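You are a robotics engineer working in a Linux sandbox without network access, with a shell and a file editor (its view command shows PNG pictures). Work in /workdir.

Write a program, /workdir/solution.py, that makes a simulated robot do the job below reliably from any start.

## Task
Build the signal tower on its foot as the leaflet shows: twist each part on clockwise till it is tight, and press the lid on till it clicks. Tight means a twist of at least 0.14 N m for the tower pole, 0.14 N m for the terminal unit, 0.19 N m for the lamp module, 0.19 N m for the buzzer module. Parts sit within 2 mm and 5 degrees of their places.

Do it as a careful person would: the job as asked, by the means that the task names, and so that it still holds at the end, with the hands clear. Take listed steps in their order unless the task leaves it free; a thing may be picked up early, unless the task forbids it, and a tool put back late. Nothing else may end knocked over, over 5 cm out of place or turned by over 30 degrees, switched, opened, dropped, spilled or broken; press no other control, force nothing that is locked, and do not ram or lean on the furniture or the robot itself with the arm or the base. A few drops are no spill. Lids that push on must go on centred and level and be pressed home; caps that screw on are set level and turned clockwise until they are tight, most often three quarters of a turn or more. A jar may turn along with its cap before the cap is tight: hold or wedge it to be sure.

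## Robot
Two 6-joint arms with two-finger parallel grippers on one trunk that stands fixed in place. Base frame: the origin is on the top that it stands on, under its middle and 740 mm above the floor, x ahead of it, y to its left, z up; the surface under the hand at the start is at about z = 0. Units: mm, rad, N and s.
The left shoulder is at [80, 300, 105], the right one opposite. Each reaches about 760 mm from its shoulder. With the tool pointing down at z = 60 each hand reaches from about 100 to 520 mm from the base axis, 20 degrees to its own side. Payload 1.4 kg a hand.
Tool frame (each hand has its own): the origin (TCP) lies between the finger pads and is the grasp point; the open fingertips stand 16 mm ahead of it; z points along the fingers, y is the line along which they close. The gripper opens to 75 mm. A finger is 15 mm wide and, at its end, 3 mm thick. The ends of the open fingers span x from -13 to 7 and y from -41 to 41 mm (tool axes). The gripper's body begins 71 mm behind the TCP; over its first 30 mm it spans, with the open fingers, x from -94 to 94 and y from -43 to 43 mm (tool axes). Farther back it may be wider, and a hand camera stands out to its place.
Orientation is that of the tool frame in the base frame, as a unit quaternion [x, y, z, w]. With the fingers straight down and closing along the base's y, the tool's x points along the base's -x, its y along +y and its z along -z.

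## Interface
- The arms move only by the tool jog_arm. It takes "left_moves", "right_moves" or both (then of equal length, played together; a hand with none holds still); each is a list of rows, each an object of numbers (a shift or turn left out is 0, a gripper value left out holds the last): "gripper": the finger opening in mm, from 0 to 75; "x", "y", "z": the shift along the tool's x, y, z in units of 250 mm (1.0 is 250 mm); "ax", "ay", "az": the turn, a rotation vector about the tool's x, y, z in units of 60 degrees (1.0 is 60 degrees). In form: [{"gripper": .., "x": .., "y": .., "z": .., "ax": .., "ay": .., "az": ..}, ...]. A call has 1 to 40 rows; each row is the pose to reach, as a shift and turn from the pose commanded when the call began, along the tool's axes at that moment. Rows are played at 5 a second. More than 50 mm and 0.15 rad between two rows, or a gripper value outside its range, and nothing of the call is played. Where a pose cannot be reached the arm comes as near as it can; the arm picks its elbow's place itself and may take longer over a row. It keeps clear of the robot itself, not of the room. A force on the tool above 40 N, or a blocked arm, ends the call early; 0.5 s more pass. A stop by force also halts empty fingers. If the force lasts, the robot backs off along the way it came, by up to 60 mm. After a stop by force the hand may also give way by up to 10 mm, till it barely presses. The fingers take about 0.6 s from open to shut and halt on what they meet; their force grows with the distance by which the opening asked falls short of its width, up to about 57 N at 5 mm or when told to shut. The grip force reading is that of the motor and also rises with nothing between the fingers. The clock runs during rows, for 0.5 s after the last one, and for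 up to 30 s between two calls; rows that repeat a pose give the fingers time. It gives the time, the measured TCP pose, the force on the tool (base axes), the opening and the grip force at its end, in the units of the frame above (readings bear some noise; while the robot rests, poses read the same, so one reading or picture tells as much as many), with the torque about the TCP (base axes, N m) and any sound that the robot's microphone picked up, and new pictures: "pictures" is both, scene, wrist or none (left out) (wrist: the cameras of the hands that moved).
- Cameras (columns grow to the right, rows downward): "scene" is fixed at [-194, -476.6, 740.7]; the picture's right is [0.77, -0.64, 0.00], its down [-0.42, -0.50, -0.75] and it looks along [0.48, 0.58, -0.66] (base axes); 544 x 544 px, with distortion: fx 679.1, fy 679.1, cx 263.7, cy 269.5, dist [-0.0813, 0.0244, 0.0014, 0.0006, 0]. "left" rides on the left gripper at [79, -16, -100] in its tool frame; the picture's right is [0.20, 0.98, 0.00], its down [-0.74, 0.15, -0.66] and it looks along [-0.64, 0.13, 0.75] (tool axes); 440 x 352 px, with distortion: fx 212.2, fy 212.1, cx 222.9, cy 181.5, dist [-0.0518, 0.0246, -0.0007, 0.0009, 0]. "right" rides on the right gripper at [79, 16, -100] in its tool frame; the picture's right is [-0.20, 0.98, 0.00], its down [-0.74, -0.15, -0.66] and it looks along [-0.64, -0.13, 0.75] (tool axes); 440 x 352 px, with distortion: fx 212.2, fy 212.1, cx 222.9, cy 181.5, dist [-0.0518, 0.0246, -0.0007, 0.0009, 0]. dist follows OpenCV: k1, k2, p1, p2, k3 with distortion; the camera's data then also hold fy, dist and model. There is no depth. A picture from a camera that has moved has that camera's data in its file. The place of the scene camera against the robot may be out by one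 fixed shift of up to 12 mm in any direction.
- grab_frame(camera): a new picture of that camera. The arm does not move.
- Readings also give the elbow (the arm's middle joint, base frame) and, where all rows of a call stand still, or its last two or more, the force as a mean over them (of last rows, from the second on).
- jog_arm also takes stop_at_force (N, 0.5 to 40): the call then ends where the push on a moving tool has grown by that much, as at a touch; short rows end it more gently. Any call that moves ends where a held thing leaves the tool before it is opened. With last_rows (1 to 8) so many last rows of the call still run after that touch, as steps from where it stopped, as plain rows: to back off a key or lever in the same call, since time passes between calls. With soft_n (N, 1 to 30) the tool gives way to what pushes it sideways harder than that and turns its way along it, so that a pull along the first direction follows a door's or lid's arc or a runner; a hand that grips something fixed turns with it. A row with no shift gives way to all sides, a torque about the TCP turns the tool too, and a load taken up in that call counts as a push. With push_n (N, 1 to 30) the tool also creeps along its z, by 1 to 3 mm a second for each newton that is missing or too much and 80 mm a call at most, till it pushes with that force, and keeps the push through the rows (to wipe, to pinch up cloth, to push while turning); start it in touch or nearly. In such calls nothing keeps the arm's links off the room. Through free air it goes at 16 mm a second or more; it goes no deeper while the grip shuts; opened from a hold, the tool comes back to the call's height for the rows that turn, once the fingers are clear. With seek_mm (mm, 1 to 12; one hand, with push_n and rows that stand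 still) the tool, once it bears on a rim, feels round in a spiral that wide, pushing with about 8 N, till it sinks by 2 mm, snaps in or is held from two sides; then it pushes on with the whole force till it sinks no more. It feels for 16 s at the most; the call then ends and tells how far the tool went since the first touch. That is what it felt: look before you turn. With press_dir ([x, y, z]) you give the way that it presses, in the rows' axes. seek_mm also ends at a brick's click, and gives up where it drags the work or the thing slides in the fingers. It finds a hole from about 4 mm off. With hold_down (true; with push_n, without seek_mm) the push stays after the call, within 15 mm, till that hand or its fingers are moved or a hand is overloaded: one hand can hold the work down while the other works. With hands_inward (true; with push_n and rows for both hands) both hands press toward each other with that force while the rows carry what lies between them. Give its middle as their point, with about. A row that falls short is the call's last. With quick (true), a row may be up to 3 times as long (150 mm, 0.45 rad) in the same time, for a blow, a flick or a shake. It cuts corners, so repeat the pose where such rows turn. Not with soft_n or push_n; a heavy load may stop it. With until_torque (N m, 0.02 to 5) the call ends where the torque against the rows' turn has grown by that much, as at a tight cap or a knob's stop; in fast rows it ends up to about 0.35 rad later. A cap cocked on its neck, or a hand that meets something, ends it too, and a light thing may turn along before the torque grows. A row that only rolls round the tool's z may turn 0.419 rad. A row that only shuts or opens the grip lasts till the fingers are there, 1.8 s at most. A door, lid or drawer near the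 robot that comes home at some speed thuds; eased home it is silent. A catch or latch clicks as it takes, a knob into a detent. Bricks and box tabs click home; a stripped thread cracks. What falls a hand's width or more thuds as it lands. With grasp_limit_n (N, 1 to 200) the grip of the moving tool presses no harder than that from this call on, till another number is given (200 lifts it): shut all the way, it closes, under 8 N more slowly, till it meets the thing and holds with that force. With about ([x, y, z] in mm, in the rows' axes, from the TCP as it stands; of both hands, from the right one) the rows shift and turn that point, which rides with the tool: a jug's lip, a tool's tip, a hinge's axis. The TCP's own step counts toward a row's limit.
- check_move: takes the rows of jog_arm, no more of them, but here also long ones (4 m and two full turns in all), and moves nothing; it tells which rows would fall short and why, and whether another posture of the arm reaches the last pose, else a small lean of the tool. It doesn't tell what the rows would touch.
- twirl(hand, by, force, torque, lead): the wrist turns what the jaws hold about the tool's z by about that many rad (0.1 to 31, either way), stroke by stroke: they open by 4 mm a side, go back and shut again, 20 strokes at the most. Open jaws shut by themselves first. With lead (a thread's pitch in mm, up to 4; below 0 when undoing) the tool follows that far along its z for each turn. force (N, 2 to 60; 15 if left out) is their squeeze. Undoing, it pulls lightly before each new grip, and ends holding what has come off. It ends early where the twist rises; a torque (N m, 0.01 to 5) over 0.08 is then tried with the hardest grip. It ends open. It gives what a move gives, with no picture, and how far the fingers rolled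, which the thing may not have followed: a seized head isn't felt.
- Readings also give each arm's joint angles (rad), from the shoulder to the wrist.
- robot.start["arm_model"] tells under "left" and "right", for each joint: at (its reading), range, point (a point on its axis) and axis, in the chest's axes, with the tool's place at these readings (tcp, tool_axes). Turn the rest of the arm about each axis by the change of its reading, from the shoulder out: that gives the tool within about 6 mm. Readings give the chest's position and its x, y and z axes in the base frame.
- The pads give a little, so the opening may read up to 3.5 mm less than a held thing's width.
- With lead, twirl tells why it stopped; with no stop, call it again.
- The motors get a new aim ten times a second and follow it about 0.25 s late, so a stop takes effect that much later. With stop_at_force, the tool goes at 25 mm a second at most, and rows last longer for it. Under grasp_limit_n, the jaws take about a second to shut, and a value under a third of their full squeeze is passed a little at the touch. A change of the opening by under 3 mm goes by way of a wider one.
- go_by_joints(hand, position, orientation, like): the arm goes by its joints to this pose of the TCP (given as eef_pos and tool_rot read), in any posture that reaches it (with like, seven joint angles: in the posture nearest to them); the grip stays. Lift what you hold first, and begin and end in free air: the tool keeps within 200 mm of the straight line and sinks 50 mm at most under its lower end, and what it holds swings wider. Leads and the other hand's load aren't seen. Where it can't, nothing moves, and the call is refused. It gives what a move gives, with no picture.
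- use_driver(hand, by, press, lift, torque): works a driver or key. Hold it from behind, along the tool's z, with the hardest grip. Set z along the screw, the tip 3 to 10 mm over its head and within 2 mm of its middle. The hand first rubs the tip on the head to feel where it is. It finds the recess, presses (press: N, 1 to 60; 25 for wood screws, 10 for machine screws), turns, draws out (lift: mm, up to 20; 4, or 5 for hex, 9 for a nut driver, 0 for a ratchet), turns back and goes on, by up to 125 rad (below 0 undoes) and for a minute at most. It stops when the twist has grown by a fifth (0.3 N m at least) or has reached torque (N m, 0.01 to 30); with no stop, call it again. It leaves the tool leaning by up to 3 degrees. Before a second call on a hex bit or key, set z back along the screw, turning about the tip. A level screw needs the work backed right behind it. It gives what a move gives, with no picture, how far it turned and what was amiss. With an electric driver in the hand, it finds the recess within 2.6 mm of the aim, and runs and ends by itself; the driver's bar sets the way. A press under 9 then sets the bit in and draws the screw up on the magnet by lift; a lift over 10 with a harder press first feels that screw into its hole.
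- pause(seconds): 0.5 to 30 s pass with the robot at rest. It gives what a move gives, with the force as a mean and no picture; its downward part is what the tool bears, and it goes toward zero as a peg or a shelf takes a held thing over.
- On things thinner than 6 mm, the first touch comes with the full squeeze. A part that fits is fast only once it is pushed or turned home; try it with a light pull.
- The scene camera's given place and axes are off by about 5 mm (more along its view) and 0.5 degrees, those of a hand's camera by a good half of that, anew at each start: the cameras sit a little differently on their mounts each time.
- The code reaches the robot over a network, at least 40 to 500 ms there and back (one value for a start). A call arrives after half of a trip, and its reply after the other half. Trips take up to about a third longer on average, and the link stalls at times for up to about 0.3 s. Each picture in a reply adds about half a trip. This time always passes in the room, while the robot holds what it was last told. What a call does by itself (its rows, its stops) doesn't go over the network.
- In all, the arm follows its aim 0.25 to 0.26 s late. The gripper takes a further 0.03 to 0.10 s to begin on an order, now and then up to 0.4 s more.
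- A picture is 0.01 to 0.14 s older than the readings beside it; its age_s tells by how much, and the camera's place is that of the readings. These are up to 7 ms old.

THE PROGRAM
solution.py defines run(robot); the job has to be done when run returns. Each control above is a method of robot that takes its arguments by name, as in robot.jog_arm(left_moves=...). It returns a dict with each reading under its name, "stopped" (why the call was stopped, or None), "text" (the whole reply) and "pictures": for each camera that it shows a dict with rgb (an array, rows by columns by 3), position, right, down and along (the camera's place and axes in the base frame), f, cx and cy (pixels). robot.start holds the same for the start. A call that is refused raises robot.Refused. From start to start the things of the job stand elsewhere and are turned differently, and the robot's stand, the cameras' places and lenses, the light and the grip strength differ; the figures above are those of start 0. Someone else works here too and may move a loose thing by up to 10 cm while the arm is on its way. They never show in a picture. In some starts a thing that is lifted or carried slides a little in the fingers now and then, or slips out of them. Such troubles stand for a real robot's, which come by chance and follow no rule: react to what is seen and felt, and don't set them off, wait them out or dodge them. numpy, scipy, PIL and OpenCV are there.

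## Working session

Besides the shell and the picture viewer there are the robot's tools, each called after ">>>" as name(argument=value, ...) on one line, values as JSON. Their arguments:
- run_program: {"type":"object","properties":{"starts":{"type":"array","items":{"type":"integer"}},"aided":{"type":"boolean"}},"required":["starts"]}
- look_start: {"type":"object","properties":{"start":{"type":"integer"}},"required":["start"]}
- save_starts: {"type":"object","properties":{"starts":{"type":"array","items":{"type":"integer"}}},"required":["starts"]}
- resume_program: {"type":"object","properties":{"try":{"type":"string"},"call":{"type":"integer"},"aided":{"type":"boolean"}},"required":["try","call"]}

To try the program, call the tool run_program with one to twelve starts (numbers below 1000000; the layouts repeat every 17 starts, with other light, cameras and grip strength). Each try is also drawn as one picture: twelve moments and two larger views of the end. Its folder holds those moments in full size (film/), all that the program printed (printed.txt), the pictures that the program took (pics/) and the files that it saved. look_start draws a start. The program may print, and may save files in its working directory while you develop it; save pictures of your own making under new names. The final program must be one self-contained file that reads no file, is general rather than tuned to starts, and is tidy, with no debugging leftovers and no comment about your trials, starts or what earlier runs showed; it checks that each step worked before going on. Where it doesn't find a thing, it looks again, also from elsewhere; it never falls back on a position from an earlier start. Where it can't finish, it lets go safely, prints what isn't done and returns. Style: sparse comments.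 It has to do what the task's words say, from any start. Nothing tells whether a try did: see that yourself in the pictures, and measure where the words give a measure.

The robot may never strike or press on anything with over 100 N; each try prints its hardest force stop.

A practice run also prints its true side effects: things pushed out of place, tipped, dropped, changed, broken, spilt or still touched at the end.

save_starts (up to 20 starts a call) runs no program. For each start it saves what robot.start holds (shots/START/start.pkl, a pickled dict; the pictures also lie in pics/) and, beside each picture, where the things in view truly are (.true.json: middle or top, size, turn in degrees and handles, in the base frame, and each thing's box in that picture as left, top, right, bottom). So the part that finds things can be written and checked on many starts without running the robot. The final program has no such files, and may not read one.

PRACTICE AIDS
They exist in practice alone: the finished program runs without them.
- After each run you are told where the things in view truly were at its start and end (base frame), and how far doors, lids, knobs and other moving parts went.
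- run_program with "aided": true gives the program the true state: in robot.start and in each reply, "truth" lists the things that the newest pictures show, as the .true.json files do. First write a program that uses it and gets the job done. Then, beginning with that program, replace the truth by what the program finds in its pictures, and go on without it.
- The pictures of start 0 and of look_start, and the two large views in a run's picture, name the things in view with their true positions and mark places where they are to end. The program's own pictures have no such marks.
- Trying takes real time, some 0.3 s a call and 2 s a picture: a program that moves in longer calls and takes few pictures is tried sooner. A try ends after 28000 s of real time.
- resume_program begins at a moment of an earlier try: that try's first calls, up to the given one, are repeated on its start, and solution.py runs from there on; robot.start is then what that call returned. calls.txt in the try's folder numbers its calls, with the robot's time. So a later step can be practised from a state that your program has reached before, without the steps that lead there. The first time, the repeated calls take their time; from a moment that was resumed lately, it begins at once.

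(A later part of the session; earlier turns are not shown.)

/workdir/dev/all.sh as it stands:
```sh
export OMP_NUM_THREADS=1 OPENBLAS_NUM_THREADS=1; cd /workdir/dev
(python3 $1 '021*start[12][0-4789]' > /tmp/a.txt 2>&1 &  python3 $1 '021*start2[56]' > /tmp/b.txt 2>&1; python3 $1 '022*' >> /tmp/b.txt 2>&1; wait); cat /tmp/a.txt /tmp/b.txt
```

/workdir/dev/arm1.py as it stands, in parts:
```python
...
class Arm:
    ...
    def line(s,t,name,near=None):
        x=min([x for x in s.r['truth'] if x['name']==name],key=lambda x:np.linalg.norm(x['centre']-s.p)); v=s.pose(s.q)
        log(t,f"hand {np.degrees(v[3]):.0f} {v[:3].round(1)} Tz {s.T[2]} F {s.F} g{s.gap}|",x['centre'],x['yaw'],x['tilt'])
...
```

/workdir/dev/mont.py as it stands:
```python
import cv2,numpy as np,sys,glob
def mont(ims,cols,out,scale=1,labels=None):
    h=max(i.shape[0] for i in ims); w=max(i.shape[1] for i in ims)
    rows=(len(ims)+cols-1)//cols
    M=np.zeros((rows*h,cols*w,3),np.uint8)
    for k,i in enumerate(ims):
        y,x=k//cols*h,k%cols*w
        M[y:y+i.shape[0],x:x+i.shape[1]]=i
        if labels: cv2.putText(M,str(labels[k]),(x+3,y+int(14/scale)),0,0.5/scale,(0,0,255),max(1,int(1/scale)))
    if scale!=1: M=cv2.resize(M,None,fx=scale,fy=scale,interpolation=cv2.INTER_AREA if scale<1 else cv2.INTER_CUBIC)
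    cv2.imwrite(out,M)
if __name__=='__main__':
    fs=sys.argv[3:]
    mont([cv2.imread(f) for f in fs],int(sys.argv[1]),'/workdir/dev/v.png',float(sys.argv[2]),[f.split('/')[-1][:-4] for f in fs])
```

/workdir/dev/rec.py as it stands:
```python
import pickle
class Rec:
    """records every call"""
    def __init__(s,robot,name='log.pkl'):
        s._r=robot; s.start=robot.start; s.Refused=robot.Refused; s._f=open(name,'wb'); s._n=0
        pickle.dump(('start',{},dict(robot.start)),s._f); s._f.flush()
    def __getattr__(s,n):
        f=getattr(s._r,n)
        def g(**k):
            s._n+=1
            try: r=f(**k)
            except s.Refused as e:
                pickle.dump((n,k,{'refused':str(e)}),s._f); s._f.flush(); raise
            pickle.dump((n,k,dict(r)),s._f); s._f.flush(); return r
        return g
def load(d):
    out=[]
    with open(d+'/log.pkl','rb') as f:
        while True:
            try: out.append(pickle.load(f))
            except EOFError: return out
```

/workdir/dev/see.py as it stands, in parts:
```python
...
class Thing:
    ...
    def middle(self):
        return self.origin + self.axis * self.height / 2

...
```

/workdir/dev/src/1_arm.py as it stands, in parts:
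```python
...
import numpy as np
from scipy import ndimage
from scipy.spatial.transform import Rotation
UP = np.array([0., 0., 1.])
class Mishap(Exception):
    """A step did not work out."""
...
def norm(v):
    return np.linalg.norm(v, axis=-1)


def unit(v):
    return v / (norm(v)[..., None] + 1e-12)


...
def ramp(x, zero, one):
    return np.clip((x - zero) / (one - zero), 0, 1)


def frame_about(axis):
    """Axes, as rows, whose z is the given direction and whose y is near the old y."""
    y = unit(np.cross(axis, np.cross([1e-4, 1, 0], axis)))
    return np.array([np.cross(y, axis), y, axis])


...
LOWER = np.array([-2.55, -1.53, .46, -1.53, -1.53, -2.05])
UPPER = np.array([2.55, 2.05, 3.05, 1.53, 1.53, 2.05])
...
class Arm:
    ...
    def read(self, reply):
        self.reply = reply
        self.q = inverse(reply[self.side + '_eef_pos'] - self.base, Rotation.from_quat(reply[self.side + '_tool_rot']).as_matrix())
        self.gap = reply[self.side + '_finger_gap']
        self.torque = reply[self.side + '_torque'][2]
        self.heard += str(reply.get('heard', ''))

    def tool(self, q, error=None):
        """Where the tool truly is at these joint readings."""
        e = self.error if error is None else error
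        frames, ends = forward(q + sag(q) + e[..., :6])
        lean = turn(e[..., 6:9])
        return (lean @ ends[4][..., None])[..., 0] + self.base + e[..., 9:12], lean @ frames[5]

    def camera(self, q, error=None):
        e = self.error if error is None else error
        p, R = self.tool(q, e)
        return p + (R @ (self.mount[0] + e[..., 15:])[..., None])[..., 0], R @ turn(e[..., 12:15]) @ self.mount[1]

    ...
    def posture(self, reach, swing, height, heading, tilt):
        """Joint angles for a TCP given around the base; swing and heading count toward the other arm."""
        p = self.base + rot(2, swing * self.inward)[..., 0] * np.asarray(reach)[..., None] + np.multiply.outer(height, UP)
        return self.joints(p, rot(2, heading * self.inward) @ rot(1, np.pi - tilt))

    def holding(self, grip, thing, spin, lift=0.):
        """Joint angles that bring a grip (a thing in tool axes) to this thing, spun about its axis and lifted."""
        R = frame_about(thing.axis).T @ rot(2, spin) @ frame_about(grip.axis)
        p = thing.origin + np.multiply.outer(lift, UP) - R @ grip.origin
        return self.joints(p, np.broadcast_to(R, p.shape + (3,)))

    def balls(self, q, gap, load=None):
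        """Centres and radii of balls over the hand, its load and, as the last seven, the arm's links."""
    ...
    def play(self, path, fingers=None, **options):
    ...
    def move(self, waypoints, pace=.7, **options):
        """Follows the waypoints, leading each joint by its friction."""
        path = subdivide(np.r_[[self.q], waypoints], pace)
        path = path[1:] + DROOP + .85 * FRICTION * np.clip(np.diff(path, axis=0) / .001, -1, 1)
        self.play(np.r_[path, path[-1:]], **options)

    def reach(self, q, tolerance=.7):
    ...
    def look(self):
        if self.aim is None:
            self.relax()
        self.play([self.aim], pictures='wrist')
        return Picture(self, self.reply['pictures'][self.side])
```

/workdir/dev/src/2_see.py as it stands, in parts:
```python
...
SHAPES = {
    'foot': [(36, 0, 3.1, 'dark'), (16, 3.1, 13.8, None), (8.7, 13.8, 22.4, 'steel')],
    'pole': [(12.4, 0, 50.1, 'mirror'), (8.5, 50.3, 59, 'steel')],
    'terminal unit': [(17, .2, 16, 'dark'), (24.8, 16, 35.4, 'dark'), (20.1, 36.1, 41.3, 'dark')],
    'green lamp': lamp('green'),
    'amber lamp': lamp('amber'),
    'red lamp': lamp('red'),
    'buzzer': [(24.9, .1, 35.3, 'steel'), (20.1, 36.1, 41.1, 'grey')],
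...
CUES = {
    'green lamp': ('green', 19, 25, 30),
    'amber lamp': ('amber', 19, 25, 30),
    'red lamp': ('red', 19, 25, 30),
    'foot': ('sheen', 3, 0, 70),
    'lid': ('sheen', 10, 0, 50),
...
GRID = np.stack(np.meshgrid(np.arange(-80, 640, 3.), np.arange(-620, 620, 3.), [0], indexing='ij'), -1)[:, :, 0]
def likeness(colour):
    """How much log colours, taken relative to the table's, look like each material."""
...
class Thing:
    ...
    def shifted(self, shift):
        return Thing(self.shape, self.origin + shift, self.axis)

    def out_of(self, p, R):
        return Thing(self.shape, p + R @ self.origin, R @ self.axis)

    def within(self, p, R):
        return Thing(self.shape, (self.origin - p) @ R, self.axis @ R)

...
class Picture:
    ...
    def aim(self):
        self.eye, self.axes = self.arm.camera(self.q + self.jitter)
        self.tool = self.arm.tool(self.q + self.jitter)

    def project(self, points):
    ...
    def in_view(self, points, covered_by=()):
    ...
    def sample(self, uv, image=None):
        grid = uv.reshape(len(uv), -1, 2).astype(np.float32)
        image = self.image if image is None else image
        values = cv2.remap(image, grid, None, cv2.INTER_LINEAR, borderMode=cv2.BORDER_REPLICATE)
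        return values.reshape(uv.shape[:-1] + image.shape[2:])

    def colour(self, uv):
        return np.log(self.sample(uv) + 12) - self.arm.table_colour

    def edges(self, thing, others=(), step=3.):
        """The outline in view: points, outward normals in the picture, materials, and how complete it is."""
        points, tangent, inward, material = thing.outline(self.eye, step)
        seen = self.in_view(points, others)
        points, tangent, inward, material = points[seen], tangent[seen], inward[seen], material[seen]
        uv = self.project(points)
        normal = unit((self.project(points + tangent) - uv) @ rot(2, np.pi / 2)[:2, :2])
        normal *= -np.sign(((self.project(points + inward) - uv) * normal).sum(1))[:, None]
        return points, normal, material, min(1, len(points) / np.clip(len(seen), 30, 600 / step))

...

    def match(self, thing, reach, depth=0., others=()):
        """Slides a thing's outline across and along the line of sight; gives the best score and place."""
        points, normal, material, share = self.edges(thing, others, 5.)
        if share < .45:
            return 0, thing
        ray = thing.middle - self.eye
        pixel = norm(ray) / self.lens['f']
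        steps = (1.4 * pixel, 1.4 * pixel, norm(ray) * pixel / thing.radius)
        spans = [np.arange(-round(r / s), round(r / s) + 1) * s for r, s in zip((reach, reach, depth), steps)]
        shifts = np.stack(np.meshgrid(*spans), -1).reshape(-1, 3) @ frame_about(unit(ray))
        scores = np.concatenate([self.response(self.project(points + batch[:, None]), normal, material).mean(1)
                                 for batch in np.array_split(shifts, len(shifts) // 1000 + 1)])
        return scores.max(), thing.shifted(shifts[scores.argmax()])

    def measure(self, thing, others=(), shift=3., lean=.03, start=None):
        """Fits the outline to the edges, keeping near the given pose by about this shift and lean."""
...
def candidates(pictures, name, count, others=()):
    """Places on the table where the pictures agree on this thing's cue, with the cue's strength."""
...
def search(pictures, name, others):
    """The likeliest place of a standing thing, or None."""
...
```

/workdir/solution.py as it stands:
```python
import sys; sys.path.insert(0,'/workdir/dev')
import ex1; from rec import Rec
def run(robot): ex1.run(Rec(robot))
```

```bash
cd /workdir/dev/src; python3 - <<'EOF'
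s=open('2_see.py').read()
s=s.replace("""        seen = self.in_view(points, others)
        points, tangent""","""        seen = self.in_view(points, [o for o in others if norm(o.middle - self.eye) < norm(thing.middle - self.eye)])
        points, tangent""")
s=s.replace('''    def match(self, thing, reach, depth=0., others=()):
        """Slides a thing's outline across and along the line of sight; gives the best score and place."""''','''    def match(self, thing, reach, depth=0., others=(), plane=None):
        """Slides an outline across the line of sight, or in the plane with this normal; gives the best score and place."""''')
s=s.replace("@ frame_about(unit(ray))","@ frame_about(unit(ray) if plane is None else plane)")
open('2_see.py','w').write(s)
EOF
cat > 3_table.py <<'EOF'
# ---- The table ----

CELL = 6
CELLS = GRID[::2, ::2]
ROBOT_STRIP = 140


def crowding(room):
    """The cost of passing this near to something."""
    return np.exp((14 - np.maximum(room, -10)) / 5) + 10 * np.maximum(-10 - room, 0)


class Table:
    """What is known of the table: the loose parts, the tower, and a height map of everything else."""

    def __init__(self, arms):
        self.arms = arms
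        self.fixed = [Thing([(45, 0, 90, None)], [0, 0, 0]), Thing([(28, 0, 600, None)], [-15, 0, 0])]
        self.fixed += [Thing([(65, 0, 150, None)], arm.base) for arm in arms]
        self.known, self.places, self.sightings = {}, {}, []
        self.heights = np.full(CELLS.shape[:2], 400.)
        self.random = np.random.default_rng(0)

    def things(self, but=None):
        return self.fixed + [thing for name, thing in self.known.items() if name != but]

    def calibrate(self, pictures):
        calibrate(self.arms, self.places, self.sightings)
        for picture in pictures:
            picture.aim()

    def learn(self, pictures):
        """From the first pictures: the table's colour, the errors of the arms, the things and the height map."""
        points = GRID[60:150:3, 110:-110:3]
        for arm in self.arms:
            seen = [p.sample(p.project(points))[p.in_view(points)] for p in pictures if p.arm is arm]
            arm.table_colour = np.log(np.median(np.concatenate(seen), 0) + 12)
        for name in CUES:
            if 'lamp' in name:
                self.spot_lamp(pictures, name)
        self.calibrate(pictures)
        self.refine(pictures, 10)
        for name in CUES:
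            thing = name not in self.places and search(pictures, name, self.things())
            if thing:
                self.known[name], self.places[name] = thing, thing.origin
        self.refine(pictures, 8)
        self.refine(pictures, 3)
        self.chart(pictures)

    def spot_lamp(self, pictures, name):
        """Lamps show in single pictures, so they can be found before the arms are calibrated."""
        hits = []
        for picture in pictures:
            for point, _ in candidates([picture], name, 2, self.fixed):
                score, thing = picture.match(Thing(SHAPES[name], point), 10, .25 * norm(point - picture.eye))
                sighting = score > .4 and picture.measure(thing, shift=20, lean=.05)
                if sighting:
                    hits.append((point, score, sighting))
        if hits:
            points, scores, sightings = zip(*hits)
            points = np.array(points)
            near = norm(points - points[:, None]) < 110
            group = near[(near @ scores).argmax()]
            self.places[name] = points[group].mean(0)
            self.sightings += [(name, sighting) for sighting, member in zip(sightings, group) if member]

    def refine(self, pictures, reach):
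        self.known = {name: Thing(SHAPES[name], place) for name, place in self.places.items()}
        self.sightings = []
        for picture in pictures:
            for name, thing in self.known.items():
                score, guess = picture.match(thing, reach, others=self.things(name))
                sighting = score > .25 and picture.measure(guess, self.things(name))
                if sighting:
                    self.sightings.append((name, sighting))
        self.calibrate(pictures)
        self.known = {name: Thing(SHAPES[name], place) for name, place in self.places.items()}

    def chart(self, pictures):
        """A point is free if a camera sees bare table through it; so is all above it."""
        for picture in pictures:
            bare = likeness(np.log(picture.image + 12) - picture.arm.table_colour)[..., -1].astype(np.float32)
            bare = cv2.morphologyEx(cv2.blur(bare, (3, 3)), cv2.MORPH_OPEN, np.ones((5, 5)))
            for z in range(0, 200, 15):
                points = CELLS + z * UP
                free = picture.in_view(points) & (picture.sample(picture.project(points), bare) > .5)
                free &= unit(points - picture.eye)[..., 2] < -.25
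                self.heights[free] = np.minimum(self.heights[free], z)
        self.heights[CELLS[..., 0] < ROBOT_STRIP] = 0
        for thing in self.known.values():
            self.heights[norm((CELLS - thing.middle)[..., :2]) < thing.radius + 14] = 0
        solid = np.arange(0, 460, CELL) < ndimage.grey_opening(self.heights, 3)[..., None]
        self.field = CELL * (ndimage.distance_transform_edt(~solid) - ndimage.distance_transform_edt(solid)).astype(np.float32)

    def distance(self, points, but=None):
        cells = np.clip(((points - CELLS[0, 0]) / CELL).round().astype(int), 0, np.array(self.field.shape) - 1)
        return np.min([self.field[tuple(np.moveaxis(cells, -1, 0))]] + [t.distance(points) for t in self.things(but)], 0)

    def room(self, arm, q, gap, but=None, load=None):
        """How far these postures keep from things, table, joint stops and the other arm at its rest."""
        room = 150 * np.minimum(q - LOWER, UPPER - q).min(-1)
        valid = room > 0
        if valid.any():
            centres, radii = arm.balls(q[valid], gap, load)
            other = self.arms[arm is self.arms[0]]
            others, sizes = other.balls(other.posture(*REST), 75)
            to_other = (cdist(centres.reshape(-1, 3), others) - sizes).min(1).reshape(centres.shape[:2]) - 20
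            clear = np.minimum(self.distance(centres, but), to_other) - radii
            room[valid] = np.min([room[valid] * 1.5, clear.min(1), 3 * (centres[..., 2] - radii).min(1)], 0)
        return room

    def route(self, arm, goal, gap):
        """Waypoints to a posture, found by bending the direct way until it has room."""
        best = np.linspace(arm.q, goal, 4)
        ends = self.room(arm, best[[0, -1]], gap, load=arm.held)
        along = np.linspace(0, 1, 14)[:, None, None]
        for spread in (0, .45, .45, .3, .3, .2, .2, .12, .12, .06):
            trials = np.tile(best, (120 if spread else 1, 1, 1))
            noise = self.random.normal(0, spread, (len(trials) - 1, 3, 6))
            trials[1:, 1:3] = np.clip(trials[1:, 1:3] + .7 * (noise[:, :1] + noise[:, 1:]), LOWER + .1, UPPER - .1)
            steps = np.diff(trials, axis=1)
            room = self.room(arm, trials[:, None, :-1] + along * steps[:, None], gap, load=arm.held)
            cost = (norm(steps) * (1 + 3 * crowding(room - 8).mean(1))).sum(1) + crowding(room.min((1, 2)))
            best, least = trials[cost.argmin()], room[cost.argmin()].min()
            if least > 24:
                break
        note('route', spread, least.round(1), ends.round(1))
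        if least < min(4, ends.min() - 3):
            raise Mishap('there is no free way')
        return best[1:]

    def free_spots(self, but, count=8):
        points = GRID[75:170:5, 90:-90:5].reshape(-1, 3)
        merit = np.minimum(self.distance(points + 15 * UP, but), 110) - .1 * norm(points - [260, 0, 0])
        spots = []
        while len(spots) < count and merit.max() > 30:
            spots.append(points[merit.argmax()])
            merit[norm(points - spots[-1]) < 80] = -np.inf
        return spots


EOF
cat > 4_job.py <<'EOF'
# ---- The job ----

# In the leaflet's order: height of the seat, way down and turn until home, torque asked for, and the
# height on the part that is gripped, this far beyond the TCP.
Part = namedtuple('Part', 'seat travel twist torque hold deep')
PARTS = {
    'pole': Part(14.4, 4.5, 6 * np.pi, .14, 36, 0),
    'terminal unit': Part(64.4, 4.5, 6 * np.pi, .14, 28, 0),
    'green lamp': Part(100.6, 2, np.pi / 2, .19, 22, 0),
    'amber lamp': Part(136.7, 2, np.pi / 2, .19, 22, 0),
    'red lamp': Part(172.8, 2, np.pi / 2, .19, 22, 0),
    'buzzer': Part(208.9, 2, np.pi / 2, .19, 22, 0),
    'lid': Part(245.2, 1.3, 0, 0, 4.5, 15),
}
# Postures as reach, swing, height, heading and tilt.
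DRAWN_BACK = (160, 0, 150, 0, 0)
REST = (135, -.35, 150, -.35, 0)
SURVEY = [(150, .2, 150, -.45, 0), (150, .3, 150, .45, 0), (170, .9, 150, 1.45, 0), (280, .9, 150, 1.7, 0), (300, .8, 140, .8, .3),
          (280, .8, 150, -.2, 0), (250, .5, 190, .6, .55), (200, .5, 190, 1.5, .45)]
SEARCH_POINTS = [(x, y, 0) for x in (330, 140) for y in (0, 180, -180)] + [(x, y, 0) for y in (400, -400) for x in (350, 130)]
TILTS = np.arange(-.56, 1.2, .14)
ABOVE, HOVER, PRESS = 55, 42, 6
ATTEMPTS = 7

Hold = namedtuple('Hold', 'cost arm tilt spin last', defaults=[None])


def grip_on(name, tilt):
    """A part in tool axes, as held by a hand that is tilted forward from the part's axis."""
    part = PARTS[name]
    axis = -np.array([np.sin(tilt), 0, np.cos(tilt)])
    return Thing(SHAPES[name], [-3 + .7 * part.deep * np.sin(tilt), 0, part.deep] - part.hold * axis, axis)


def width(name):
    return 2 * Thing(SHAPES[name], UP).radius


def opening(name):
    return width(name) + 22


class Builder:
    def __init__(self, robot):
        self.robot = robot
        self.arms = [Arm(robot, side) for side in ('left', 'right')]
        self.table = Table(self.arms)
        self.known = None
        self.arm = self.arms[0]
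        self.last_seen = {}
        self.seated = False
        self.done = []

    def survey(self):
        for arm in self.arms:
            arm.move([arm.posture(*DRAWN_BACK)])
        pictures = []
        for arm in self.arms:
            for view in SURVEY:
                arm.move([arm.posture(*view)], 1)
                pictures.append(arm.look())
            arm.move([arm.posture(*DRAWN_BACK), arm.posture(*REST)], 1)
        self.table.learn(pictures)
        self.known = self.table.known
        note('known', {n: t.origin[:2].round().tolist() for n, t in self.known.items()})

    def travel(self, arm, goal, fingers=None):
        if arm is not self.arm:
            self.rest()
            self.arm = arm
        arm.move(self.table.route(arm, goal, max(arm.gap, fingers or 0)), fingers=fingers)

    def rest(self):
        self.travel(self.arm, self.arm.posture(*REST))

    def views(self, point):
        """Two pictures of a place, from different sides."""
        arm = min(self.arms, key=lambda a: norm(a.base - point) - 100 * (a is self.arm))
        q = arm.posture(*self.table.random.uniform([140, -.9, 110, -1.8, -.2], [420, 1.5, 220, 2.2, .6], (2500, 5)).T)
        q = q[self.table.room(arm, q, 75) > 25]
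        eye, axes = arm.camera(q)
        ray = unit(point - eye)
        cost = 3 * norm(ray - unit(axes @ [0, -.3, 1])) + ray[:, 2] + abs(norm(point - eye) - 280) / 200
        pictures = []
        for _ in range(2):
            self.travel(arm, q[cost.argmin()], 75)
            pictures.append(arm.look())
            cost += 3 * ramp(norm(eye - pictures[-1].eye), 220, 60)
        return pictures

    def find(self, name):
        pictures = []
        for point in [self.last_seen[name]] * (name in self.last_seen) + SEARCH_POINTS:
            pictures += self.views(np.array(point))
            thing = search(pictures, name, self.table.things())
            if thing:
                self.known[name] = thing
                self.table.chart(pictures)
                return
        raise Mishap(f'the {name} is nowhere to be seen')

    def lose(self, name, where, why):
        self.known.pop(name, None)
        self.last_seen[name] = where * [1, 1, 0]
        raise Mishap(why)

    def seat(self, name):
        return Thing(SHAPES[name], self.known['foot'].origin + PARTS[name].seat * UP)

    def best_pick(self, name, thing, arm, tilt, grip=None):
        spins = np.arange(-np.pi, np.pi, .1)
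        q = arm.holding(grip or grip_on(name, tilt), thing, spins[:, None], [0, 25, ABOVE])
        room = self.table.room(arm, q, opening(name), name).min(1)
        cost = np.where(room > 3, crowding(room) + .2 * (q[:, 0, 4:] ** 2).sum(1) + .5 * tilt ** 2 * (tilt < 0), np.inf)
        return Hold(cost.min(), arm, tilt, spins[cost.argmin()])

    def best_arc(self, name, arm, tilt):
        """The run of headings over which the hand can best turn a part on the tower."""
        seat, twist = self.seat(name), PARTS[name].twist
        bearing = seat.origin - arm.base
        spins = np.arctan2(bearing[1], bearing[0]) + np.arange(-2.4, 2.4, .06)
        q = arm.holding(grip_on(name, tilt), seat, spins[:, None], [0, HOVER])
        room = self.table.room(arm, q, opening(name), 'foot').min(1)
        options = [Hold(np.inf, arm, tilt, 0)]
        for least in (25, 19, 14, 9, 5):
            runs, count = ndimage.label(room > least)
            for run in (spins[runs == i + 1] for i in range(count)):
                span = min(run[-1] - run[0], 1.3 * twist)
                if span >= min(.6, twist):
                    cost = crowding(least) + (.4 * twist + 1) / max(span, 1e-3) * (twist > 0) + 5 * max(tilt - .8, 0)
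                    options.append(Hold(cost, arm, tilt, run.mean() + span / 2, run.mean() - span / 2))
        return min(options, key=lambda hold: hold.cost)

    def plan(self, name, shake):
        """How to pick a part up, and where to take it: to the tower or, for another grip, to a free spot."""
        ways = [(arm, tilt) for arm in self.arms for tilt in TILTS]
        picks = [self.best_pick(name, self.known[name], *way) for way in ways]
        arcs = [self.best_arc(name, *way) for way in ways]
        pick_cost = np.array([hold.cost for hold in picks]) + shake * self.table.random.random(len(ways))
        arc_cost = np.array([hold.cost for hold in arcs])
        i = (pick_cost + arc_cost).argmin()
        options = [(pick_cost[i] + arc_cost[i], picks[i], arcs[i], None)]
        if options[0][0] > pick_cost.min() + arc_cost.min() + 4 or np.isinf(options[0][0]):
            for point in self.table.free_spots(name):
                spot = Thing(SHAPES[name], point)
                puts = [self.best_pick(name, spot, *way) for way in ways]
                put_cost = np.array([hold.cost for hold in puts])
                i = (pick_cost + put_cost).argmin()
                options.append((pick_cost[i] + put_cost[i] + (put_cost + arc_cost).min() + 3, picks[i], puts[i], spot))
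        cost, pick, place, spot = min(options, key=lambda option: option[0])
        note('plan', name, round(cost, 1), pick.arm.side, np.round([pick.tilt, pick.cost, pick.spin], 2), np.round([place.cost, place.spin, place.last or 0], 2), spot and spot.origin)
        if np.isinf(cost):
            raise Mishap('no hand can take it there')
        return pick, place, spot

    def locate(self, name, reach):
        """Measures a loose part from close by."""
        picture, thing, others = self.arm.look(), self.known[name], self.table.things(name)
        _, guess = picture.match(thing, reach, others=others, plane=UP)
        score, guess = picture.match(guess, 2, others=others)
        sighting = score > .25 and picture.measure(guess, others, 1.5, .01)
        note('locate', name, round(float(score), 2), sighting and (sighting.fitted.origin - thing.origin).round(1))
        if not sighting:
            self.lose(name, thing.middle, 'it is not where it was')
        self.known[name] = Thing(thing.shape, sighting.fitted.origin, thing.axis)
        return norm(self.known[name].origin - thing.origin)

    def pick(self, name, hold):
        arm, grip = hold.arm, grip_on(name, hold.tilt)
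        self.travel(arm, arm.holding(grip, self.known[name], hold.spin, ABOVE), opening(name))
        if self.locate(name, 24) > 8:
            raise Mishap('it has been moved')
        arm.move(arm.holding(grip, self.known[name], hold.spin, [ABOVE - 5, 30, 8]), .5)
        if self.locate(name, 8) > 6:
            raise Mishap('it has been moved')
        arm.reach(arm.holding(grip, self.known[name], hold.spin), 1)
        arm.grip(0, 12)
        arm.grip(0)
        if abs(arm.gap - width(name) + 1) > 3.5:
            self.lose(name, self.known[name].middle, 'the fingers missed it')
        arm.held = self.known.pop(name).within(*arm.tool(arm.q))
        arm.held = arm.held.shifted([0, -arm.held.middle[1], 0])
        self.follow(name, arm.look())
        arm.move(arm.holding(grip, grip.out_of(*arm.tool(arm.q)), hold.spin, [15, ABOVE]), .5)

    def follow(self, name, picture):
        """Keeps track of how the part sits in the fingers."""
        arm = self.arm
        expected = arm.held.out_of(*picture.tool)
        score, guess = picture.match(expected, 6, plane=picture.tool[1][:, 1])
        sighting = score > .2 and picture.measure(expected, (), 1.5, .02)
        note('follow', name, round(float(score), 2), (guess.origin - expected.origin).round(1), sighting and (sighting.fitted.middle - expected.middle).round(1), sighting and np.degrees(sighting.fitted.axis - expected.axis).round(1), arm.gap)
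        if not sighting:
            raise Mishap('it has slid in the fingers')
        arm.held = sighting.fitted.within(*picture.tool)

    def sight_seat(self, name, picture, part, learn=False):
        """Where this picture shows the part's seat on the tower."""
        tower, others = self.known['foot'], [part] + self.table.things('foot')
        score, guess = picture.match(tower, 6, 5, others)
        sighting = score > .2 and picture.measure(tower, others, 3, .008, guess)
        if not sighting:
            raise Mishap('the tower is not to be seen')
        if learn:
            self.table.sightings.append(('foot', sighting))
            self.table.calibrate([picture])
            self.known['foot'] = Thing(tower.shape, self.table.places['foot'])
        seen = sighting.seen.out_of(picture.eye, picture.axes)
        note('tower', round(float(score), 2), (seen.origin + PARTS[name].seat * seen.axis - self.seat(name).origin).round(1), np.degrees(seen.axis[:2]).round(1), self.known['foot'].origin.round(1))
        return Thing(SHAPES[name], seen.origin + PARTS[name].seat * seen.axis)

    def offset(self, name, learn=False):
        """Gives the seat, and the held part's offset from it and lean."""
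        picture = self.arm.look()
        seat = self.sight_seat(name, picture, self.arm.held.out_of(*picture.tool), learn)
        self.follow(name, picture)
        part = self.arm.held.out_of(*picture.tool)
        note('offset', (part.origin - seat.origin).round(1), np.degrees(part.axis[:2]).round(1), truth(self, name))
        return seat, part.origin - seat.origin, norm(part.axis[:2])

    def set_on(self, name, arc):
        arm, part = self.arm, PARTS[name]
        low = self.known['foot'].height - part.seat + 6
        self.travel(arm, arm.holding(arm.held, self.seat(name), arc.spin, HOVER))
        seat, _, _ = self.offset(name, True)
        arm.reach(arm.holding(arm.held, seat, arc.spin, low + 12), 1.5)
        seat, _, _ = self.offset(name, True)
        for nudge in ([0, 0, 0], [0, 0, 0], [1.5, 0, 0], [-1.5, 0, 0], [0, 1.5, 0], [0, -1.5, 0]):
            for _ in range(3):
                arm.reach(arm.holding(arm.held, seat.shifted(nudge), arc.spin, low))
                seat, offset, lean = self.offset(name)
                if norm((offset - nudge)[:2]) < 1 and lean < .02:
                    break
            arm.move(arm.holding(arm.held, seat.shifted(nudge), arc.spin, [part.travel + 2, part.travel - 3]), .1)
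            seat, offset, lean = self.offset(name)
            if offset[2] < part.travel + 1.7 and norm(offset[:2]) < 3:
                return seat
        raise Mishap('it does not go on')

    def put_down(self, name, spot, spin):
        arm = self.arm
        self.travel(arm, arm.holding(arm.held, spot, spin, ABOVE))
        self.follow(name, arm.look())
        arm.reach(arm.holding(arm.held, spot, spin, 5), 1)
        arm.move([arm.holding(arm.held, spot, spin, -3)], .1)
        grip, arm.held, self.known[name] = arm.held, None, spot
        self.release(name)
        arm.move(arm.holding(grip, spot, spin, [20, ABOVE]), .5)

    def release(self, name):
        self.arm.play([self.arm.q])
        self.arm.grip(opening(name))

    def twist(self, name, seat, grip, arc):
        """Turns a seated part clockwise, stroke by stroke, until it is tight."""
        arm, part = self.arm, PARTS[name]
        spins = np.linspace(arc.spin, arc.last, int((arc.spin - arc.last) / .1) + 2)
        clutch = 1500 / width(name)
        arm.grip(0, clutch)
        turned = 0
        while turned < part.twist + 5:
            ahead = turned + spins[0] - spins
            lift = part.travel * ramp(ahead, part.twist, 0)
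            path = arm.holding(grip, seat, spins, lift - PRESS)
            for rows, pace in ((path[ahead < part.twist - .4], .8), (path[ahead >= part.twist - .4], .3)):
                if len(rows):
                    arm.move(rows, pace, until_torque=2 * part.torque)
                    note('stroke', arm.reply['stopped'], 'T', arm.torque, 'F', arm.reply[arm.side + '_force'], round(ahead[norm(path - arm.q).argmin()], 2), arm.gap, truth(self, name))
                    if arm.reply['stopped'] or arm.torque > 2 * part.torque:
                        break
            end = norm(path - arm.q).argmin()
            turned = max(ahead[end], turned + .3)
            if arm.torque > 2 * part.torque:
                return spins[end]
            self.release(name)
            arm.move(arm.holding(grip, seat, spins[end::-1], lift[end]), 1)
            arm.reach(arm.holding(grip, seat, spins[0], lift[end]), 1)
            arm.grip(0, clutch)
        raise Mishap('it does not get tight')

    def press(self, name, seat, grip, arc):
        arm = self.arm
        for depth in range(6, 40, 5):
            if 'snap' in arm.heard or 'click' in arm.heard:
                break
            arm.move([arm.holding(grip, seat, arc.spin, -depth)], .1)
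            note('press', depth, arm.heard, arm.reply[arm.side + '_force'], truth(self, name))
        else:
            raise Mishap('it does not click')
        return arc.spin

    def height_on_tower(self, name):
        picture = self.arm.look()
        seat = self.sight_seat(name, picture, self.seat(name))
        score, guess = picture.match(seat, 5)
        sighting = score > .2 and picture.measure(seat, (), 2, .01, guess)
        note('on tower', name, round(float(score), 2), sighting and (sighting.fitted.origin - seat.origin).round(1), truth(self, name))
        if not sighting:
            raise Mishap('it is not on the tower')
        return (sighting.fitted.origin - seat.origin)[2]

    def mount(self, name, shake):
        for _ in range(4):
            if name not in self.known:
                self.find(name)
            pick, place, spot = self.plan(name, shake)
            self.pick(name, pick)
            if not spot:
                break
            self.put_down(name, spot, place.spin)
        else:
            raise Mishap('no grip suits the tower')
        arm = self.arm
        arm.heard = ''
        seat = self.set_on(name, place)
        grip, arm.held, self.seated = arm.held, None, True
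        spin = (self.twist if PARTS[name].twist else self.press)(name, seat, grip, place)
        self.release(name)
        self.height_on_tower(name)
        arm.move(arm.holding(grip, seat, spin, [15, HOVER]), .5)
        self.height_on_tower(name)
        tower, z = self.known['foot'], PARTS[name].seat
        self.known['foot'] = Thing(tower.shape[:-1] + [(r, low + z, high + z, look) for r, low, high, look in SHAPES[name]], tower.origin)
        self.seated = False

    def build(self):
        self.survey()
        if 'foot' not in self.known:
            self.find('foot')
        for name in PARTS:
            for attempt in range(ATTEMPTS):
                try:
                    self.mount(name, attempt)
                    break
                except Mishap as mishap:
                    print(f'{name}: {mishap}')
                    if self.arm.held or self.seated:
                        return
            else:
                return
            self.done.append(name)
        self.rest()


def run(robot):
    builder = Builder(robot)
    builder.build()
    print('Done:', len(builder.done))
EOF
sed -i 's/^from scipy import ndimage$/from scipy import ndimage\nfrom scipy.spatial.distance import cdist/' 1_arm.py
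cat > /workdir/dev/build.py <<'EOF'
import sys,glob,re
src=''.join(open(f).read() for f in sorted(glob.glob('/workdir/dev/src/[0-9]*.py')))
hooks=open('/workdir/dev/hooks.py').read()
open('/workdir/dev/sol.py','w').write(src+hooks)
if sys.argv[1:]==['final']:
    open('/workdir/solution.py','w').write(''.join(l for l in src.splitlines(True) if not l.lstrip().startswith('note(')))
else:
    open('/workdir/solution.py','w').write(src+hooks+''.join(open('/workdir/dev/'+f).read() for f in sys.argv[1:]))
EOF
cat > /workdir/dev/hooks.py <<'EOF'


# ---- development hooks ----
import sys, time, pickle, traceback
sys.path.insert(0, '/workdir/dev')
from rec import Rec
np.set_printoptions(suppress=True, linewidth=220, precision=2)
_out, _robot = sys.stdout, None
def note(*a):
    print(f'[{_robot._n if _robot else 0}]', *a, file=_out, flush=True)
def truth(b, name):
    T = b.arm.reply.get('truth') or []
    key = {'pole': 'tower pole', 'lid': 'tower lid', 'buzzer': 'buzzer module'}.get(name, 'lamp module' if 'lamp' in name else name)
    T = [t for t in T if t['name'] == key]
    if not T: return ''
    t = min(T, key=lambda t: norm(t['centre'] - b.arm.tool(b.arm.q)[0]))
    return f"| true {t['centre']} yaw {t['yaw']} tilt {t['tilt']}"
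_run = run
def run(robot):
    global _out, _robot, print
    _out, _robot = open('notes.txt', 'w'), Rec(robot)
    import builtins
    def print(*a, **k):
        builtins.print(*a, **k)
        if 'file' not in k: builtins.print('>>>', *a, file=_out, flush=True)
    _run(_robot)
EOF
cd /workdir; python3 dev/build.py
cat > dev/o1.py <<'EOF'
import sys,glob,time,pickle; sys.path.insert(0,'/workdir/dev')
import sol; from sol import *; from rec import load
class Fake:
    class Refused(Exception): pass
def offline(d,n=16):
    L=load(d); f=Fake(); f.start=L[0][2]; b=Builder(f); pics=[]
    for i,(c,k,r) in enumerate(L):
        for a in b.arms:
            if i and a.side in r.get('pictures',{}) and len(pics)<n: a.read(r); pics.append(Picture(a,r['pictures'][a.side]))
    b.table.learn(pics); b.known=b.table.known
    for a in b.arms: a.q=a.posture(*REST)
    return b,pics
def mapimg(b):
    im=cv2.applyColorMap(np.clip(ndimage.grey_opening(b.table.heights,3)*1.2,0,255).astype(np.uint8),cv2.COLORMAP_BONE); im=cv2.resize(im,None,fx=2,fy=2,interpolation=0)
    for n,t in b.known.items(): c=((t.origin-GRID[0,0])/3).astype(int); cv2.circle(im,(int(c[1]),int(c[0])),int(t.radius/3),(0,0,255))
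    return im[::-1,::-1].copy()
if __name__=='__main__':
    for d in sorted(glob.glob('/workdir/runs/'+sys.argv[1])):
        t0=time.time(); print(d); b,pics=offline(d,14); print(time.time()-t0)
        cv2.imwrite('/tmp/map%s.png'%d[-2:],mapimg(b))
        for name in PARTS:
            if name not in b.known: print('MISSING',name); continue
            try: pick,place,spot=b.plan(name,0)
            except Mishap as m: print(name,m)
            b.known.pop(name); tower,z=b.known['foot'],PARTS[name].seat
            b.known['foot']=Thing(tower.shape[:-1]+[(r,low+z,high+z,look) for r,low,high,look in SHAPES[name]],tower.origin)
        print(time.time()-t0)
EOF
OMP_NUM_THREADS=1 python3 dev/o1.py '021_start17'
```

```text
/workdir/runs/021_start17
[0] search foot [(0.58, [299.0, 124.0]), (0.21, [391.0, 59.0]), (0.2, [158.0, 69.0])]
[0] search lid [(0.64, [171.0, 67.0]), (0.31, [172.0, 171.0]), (0.31, [375.0, 60.0])]
[0] search buzzer [(0.38, [373.0, 59.0]), (0.28, [170.0, 170.0]), (0.16, [470.0, -471.0])]
[0] search terminal unit [(0.44, [171.0, 171.0]), (0.22, [635.0, -326.0]), (0.18, [647.0, -388.0])]
[0] search pole [(0.39, [244.0, 43.0]), (0.21, [214.0, -534.0]), (0.18, [491.0, -70.0])]
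12.278450727462769
[0] plan pole 2.2 left [ 0.    0.03 -1.04] [ 2.2   1.4  -2.68] None
[0] plan terminal unit 2.3 left [ 0.    0.13 -1.74] [ 2.2   1.4  -2.68] None
[0] plan green lamp 1.3 left [ 0.7   0.43 -0.94] [ 0.91  0.38 -1.66] None
[0] plan amber lamp 1.3 left [ 0.7   0.43 -0.04] [ 0.91  0.38 -1.66] None
[0] plan red lamp 1.4 left [ 0.84  0.26 -1.24] [ 1.11  0.38 -1.66] None
[0] plan buzzer 4.3 right [0.84 2.66 1.56] [1.67 1.66 0.46] None
[0] plan lid 1.0 left [ 0.84  0.69 -1.14] [ 0.31 -0.64 -0.64] None
13.57992935180664
```

```bash
cd /workdir; bash dev/all.sh o1.py > /tmp/o1.txt; grep -E "runs|MISSING|Error|no hand|plan.*\[ ?[0-9]+\. .*\]$" /tmp/o1.txt | sed 's/.workdir.runs.//' | cut -c1-130; grep plan /tmp/o1.txt | awk '{for(i=3;i<=NF;i++) if ($i=="left"||$i=="right") {if ($(i-1)>5) print; break}}'; grep search /tmp/o1.txt | python3 -c "
import sys,re
d={}
for l in sys.stdin:
    m=re.match(r'.*search (.*?) (\[.*)',l); x=eval(m[2]); d.setdefault(m[1],[]).append('%d/%d'%(x[0][0]*100,x[1][0]*100 if len(x)>1 else 0))
for k,v in d.items(): print(k,*v)"; rm -f dev/v.png; python3 dev/mont.py 4 1 /tmp/map*.png
```

```text
021_start17
021_start18
021_start19
021_start20
021_start21
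021_start22
021_start23
amber lamp no hand can take it there
021_start24
021_start27
MISSING pole
021_start28
021_start25
021_start26
green lamp no hand can take it there
022_start29
buzzer no hand can take it there
022_start30
022_start31
022_start32
022_start33
[0] plan amber lamp inf left [-0.56   inf -3.14] [inf  0.  0.] None
[0] plan lid 6.7 right [ 0.84  6.41 -1.24] [0.31 0.46 0.46] None
[0] plan pole 6.9 left [ 0.14  0.01 -1.04] [ 6.93  0.94 -0.5 ] None
[0] plan green lamp inf left [-0.56   inf -3.14] [inf  0.  0.] None
[0] plan buzzer inf left [-0.56   inf -3.14] [inf  0.  0.] None
foot 57/21 57/26 60/26 56/18 56/21 62/27 54/19 59/17 62/21 60/22 61/30 54/33 64/24 63/28 65/35 66/32 66/31
lid 64/31 64/39 61/39 55/31 63/33 68/35 60/28 62/31 64/33 63/28 63/38 69/37 69/39 66/38 68/38 68/47 66/40
buzzer 38/28 34/16 26/16 32/16 30/27 37/28 34/30 42/34 43/31 40/24 34/15 34/18 32/25 37/15 23/17 42/18 42/19
terminal unit 44/22 31/11 48/18 49/10 44/18 50/20 46/27 36/19 36/17 15/13 52/12 45/12 56/22 40/21 40/21 57/22 44/21
pole 39/21 28/20 32/23 39/9 25/24 42/26 30/25 40/22 14/13 32/21 38/19 43/23 40/19 31/26 35/18 41/17 35/18
```

View /workdir/dev/v.png

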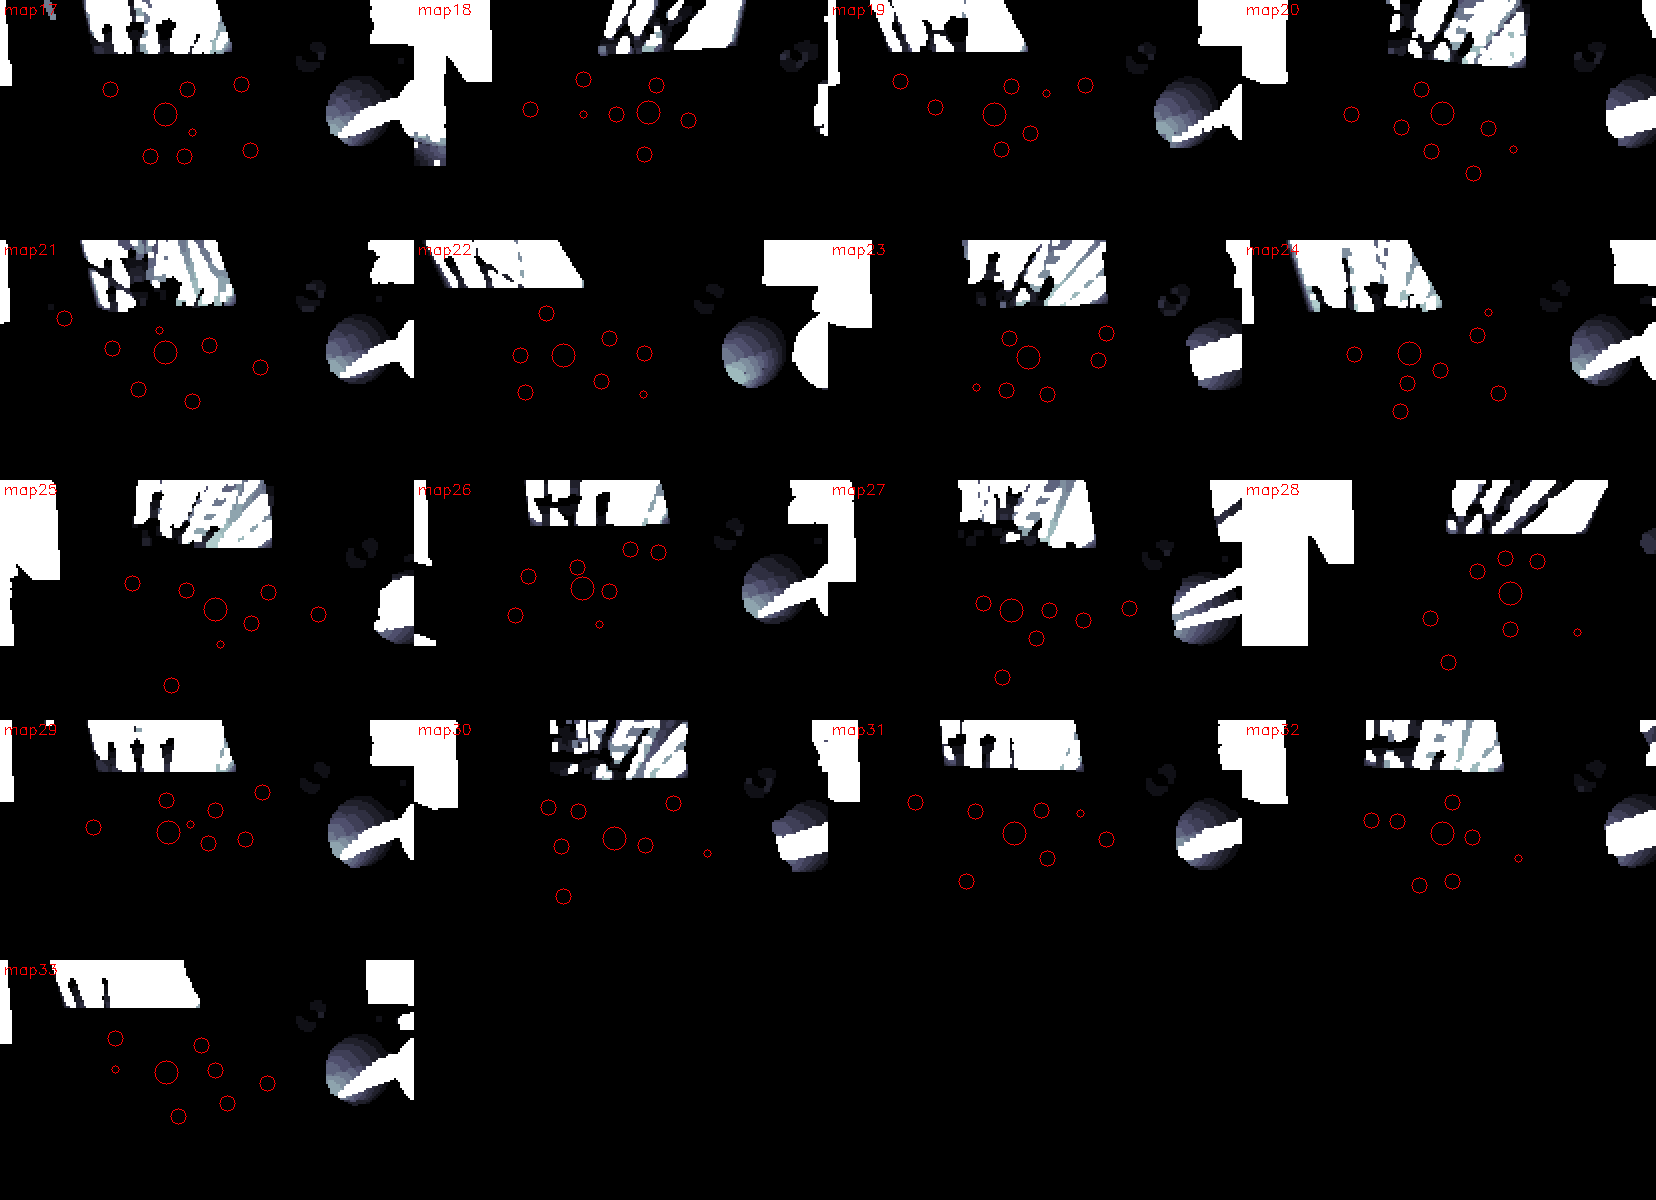

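```bash
cd /workdir; cat > dev/o2.py <<'EOF'
from o1 import *
from mont import mont
ims=[]
for s,name in(('021_start23','amber lamp'),('021_start27',0),('021_start21',0)):
    b,pics=offline('/workdir/runs/'+s,14)
    if name:
        print({n:t.origin.round() for n,t in b.known.items()})
        for a in b.arms:
            print([round(float(b.best_pick(name,b.known[name],a,t).cost),1) for t in TILTS]); print([round(float(b.best_arc(name,a,t).cost),1) for t in TILTS])
        print(b.table.free_spots(name))
    for p in [pics[i] for i in(1,4,6,13)]:
        bare=likeness(np.log(p.image+12)-p.arm.table_colour)[...,-1].astype(np.float32); bare=cv2.morphologyEx(cv2.blur(bare,(3,3)),cv2.MORPH_OPEN,np.ones((5,5)))
        im=p.lens['rgb'][:,:,::-1].copy(); im[bare>.5,1]=220; ims.append(im[::-1,::-1].copy())
mont(ims,4,'/workdir/dev/v.png',.9)
EOF
rm -f dev/v.png; cd dev; OMP_NUM_THREADS=1 python3 o2.py | grep -v search
```

```text
{'green lamp': array([ 279., -190.,    0.]), 'amber lamp': array([343.,  77.,   0.]), 'red lamp': array([343.,  78.,   0.]), 'foot': array([288.,  21.,   0.]), 'lid': array([ 360., -215.,    0.]), 'buzzer': array([188.,  86.,   0.]), 'terminal unit': array([175., -37.,   0.]), 'pole': array([196., 177.,   0.])}
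[inf, inf, inf, inf, inf, inf, inf, inf, inf, inf, inf, inf, inf]
[inf, inf, inf, inf, inf, inf, 1.3, 0.9, 0.9, 0.9, 1.1, 1.8, 2.5]
[inf, inf, inf, inf, inf, inf, inf, inf, inf, inf, inf, inf, inf]
[inf, inf, inf, inf, inf, inf, 3.5, 1.1, 0.9, 0.9, 1.1, 1.8, 2.5]
[array([325., 220.,   0.]), array([265., 280.,   0.]), array([385., 280.,   0.]), array([ 235., -320.,    0.]), array([ 145., -155.,    0.]), array([355., -95.,   0.]), array([325., 340.,   0.]), array([ 310., -350.,    0.])]
```

View /workdir/dev/v.png

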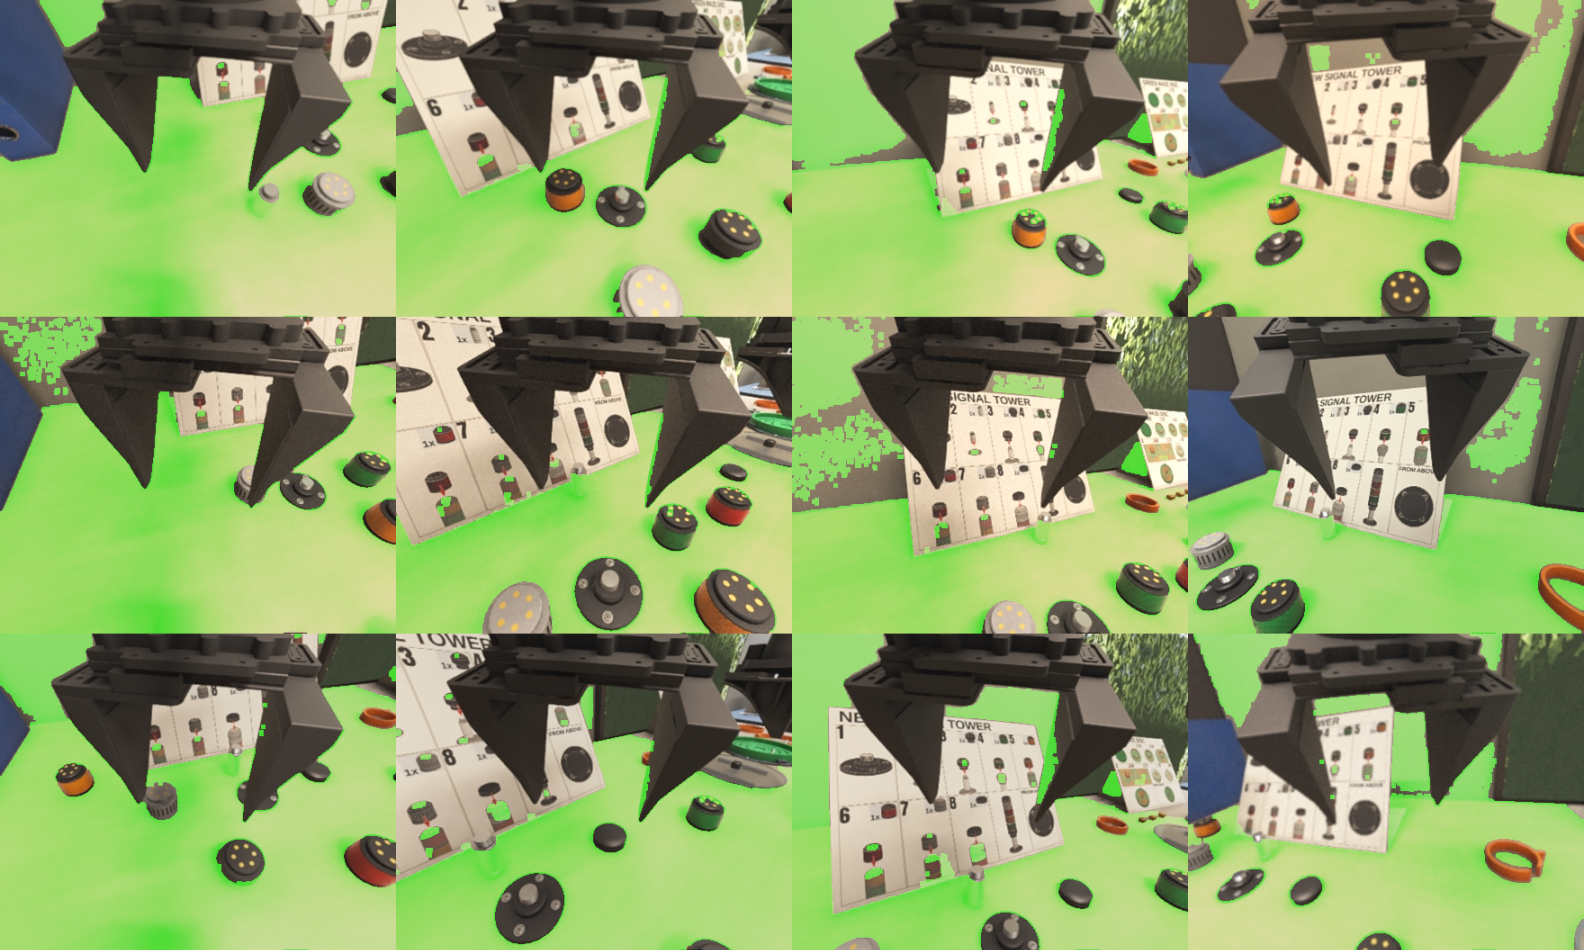

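```bash
cd /workdir/dev; ls /tmp/sv*.pkl | wc -l; cat > o3.py <<'EOF'
import pickle,glob
from off1 import *
import matplotlib
EOF
cat > o3.py <<'EOF'
import pickle,glob
from off1 import *
im=np.full((700,1400,3),255,np.uint8); C={'green lamp':(0,160,0),'amber lamp':(0,160,255),'red lamp':(0,0,220)}
for f in sorted(glob.glob('/tmp/sv*.pkl')):
    arms,pics,things,Q=pickle.load(open(f,'rb'))
    for n,c in C.items():
        t=things[n]
        for p in pics:
            d=unit((p.eye-t.origin)*[1,1,0])
            if norm((p.eye-t.origin)[:2])<120: continue
            pts=np.array([t.origin+25*rot(2,a)@d+[0,0,z] for a in np.linspace(-.9,.9,5) for z in(12,20,27)])
            if not p.in_view(pts,[o for o in things.values() if o is not t]).all(): continue
            r,g,b=np.median(p.colour(p.project(pts)),0); R,G,B=np.log(np.median(p.sample(p.project(pts)),0)+12)
            cv2.circle(im,(int(250+(r-g)*250),int(450-(g-b)*300)),2,c,-1); cv2.circle(im,(int(950+(R-G)*250),int(450-(G-B)*300)),2,c,-1)
for x0 in(250,950):
    for v in np.arange(-1,1.6,.25): cv2.line(im,(int(x0+v*250),0),(int(x0+v*250),700),(200,200,200) if v else (0,0,0)); cv2.line(im,(0,int(450-v*300)),(1400,int(450-v*300)),(200,200,200) if v else (0,0,0))
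cv2.imwrite('v.png',im)
EOF
rm -f v.png; python3 o3.py
```

```text
17
```

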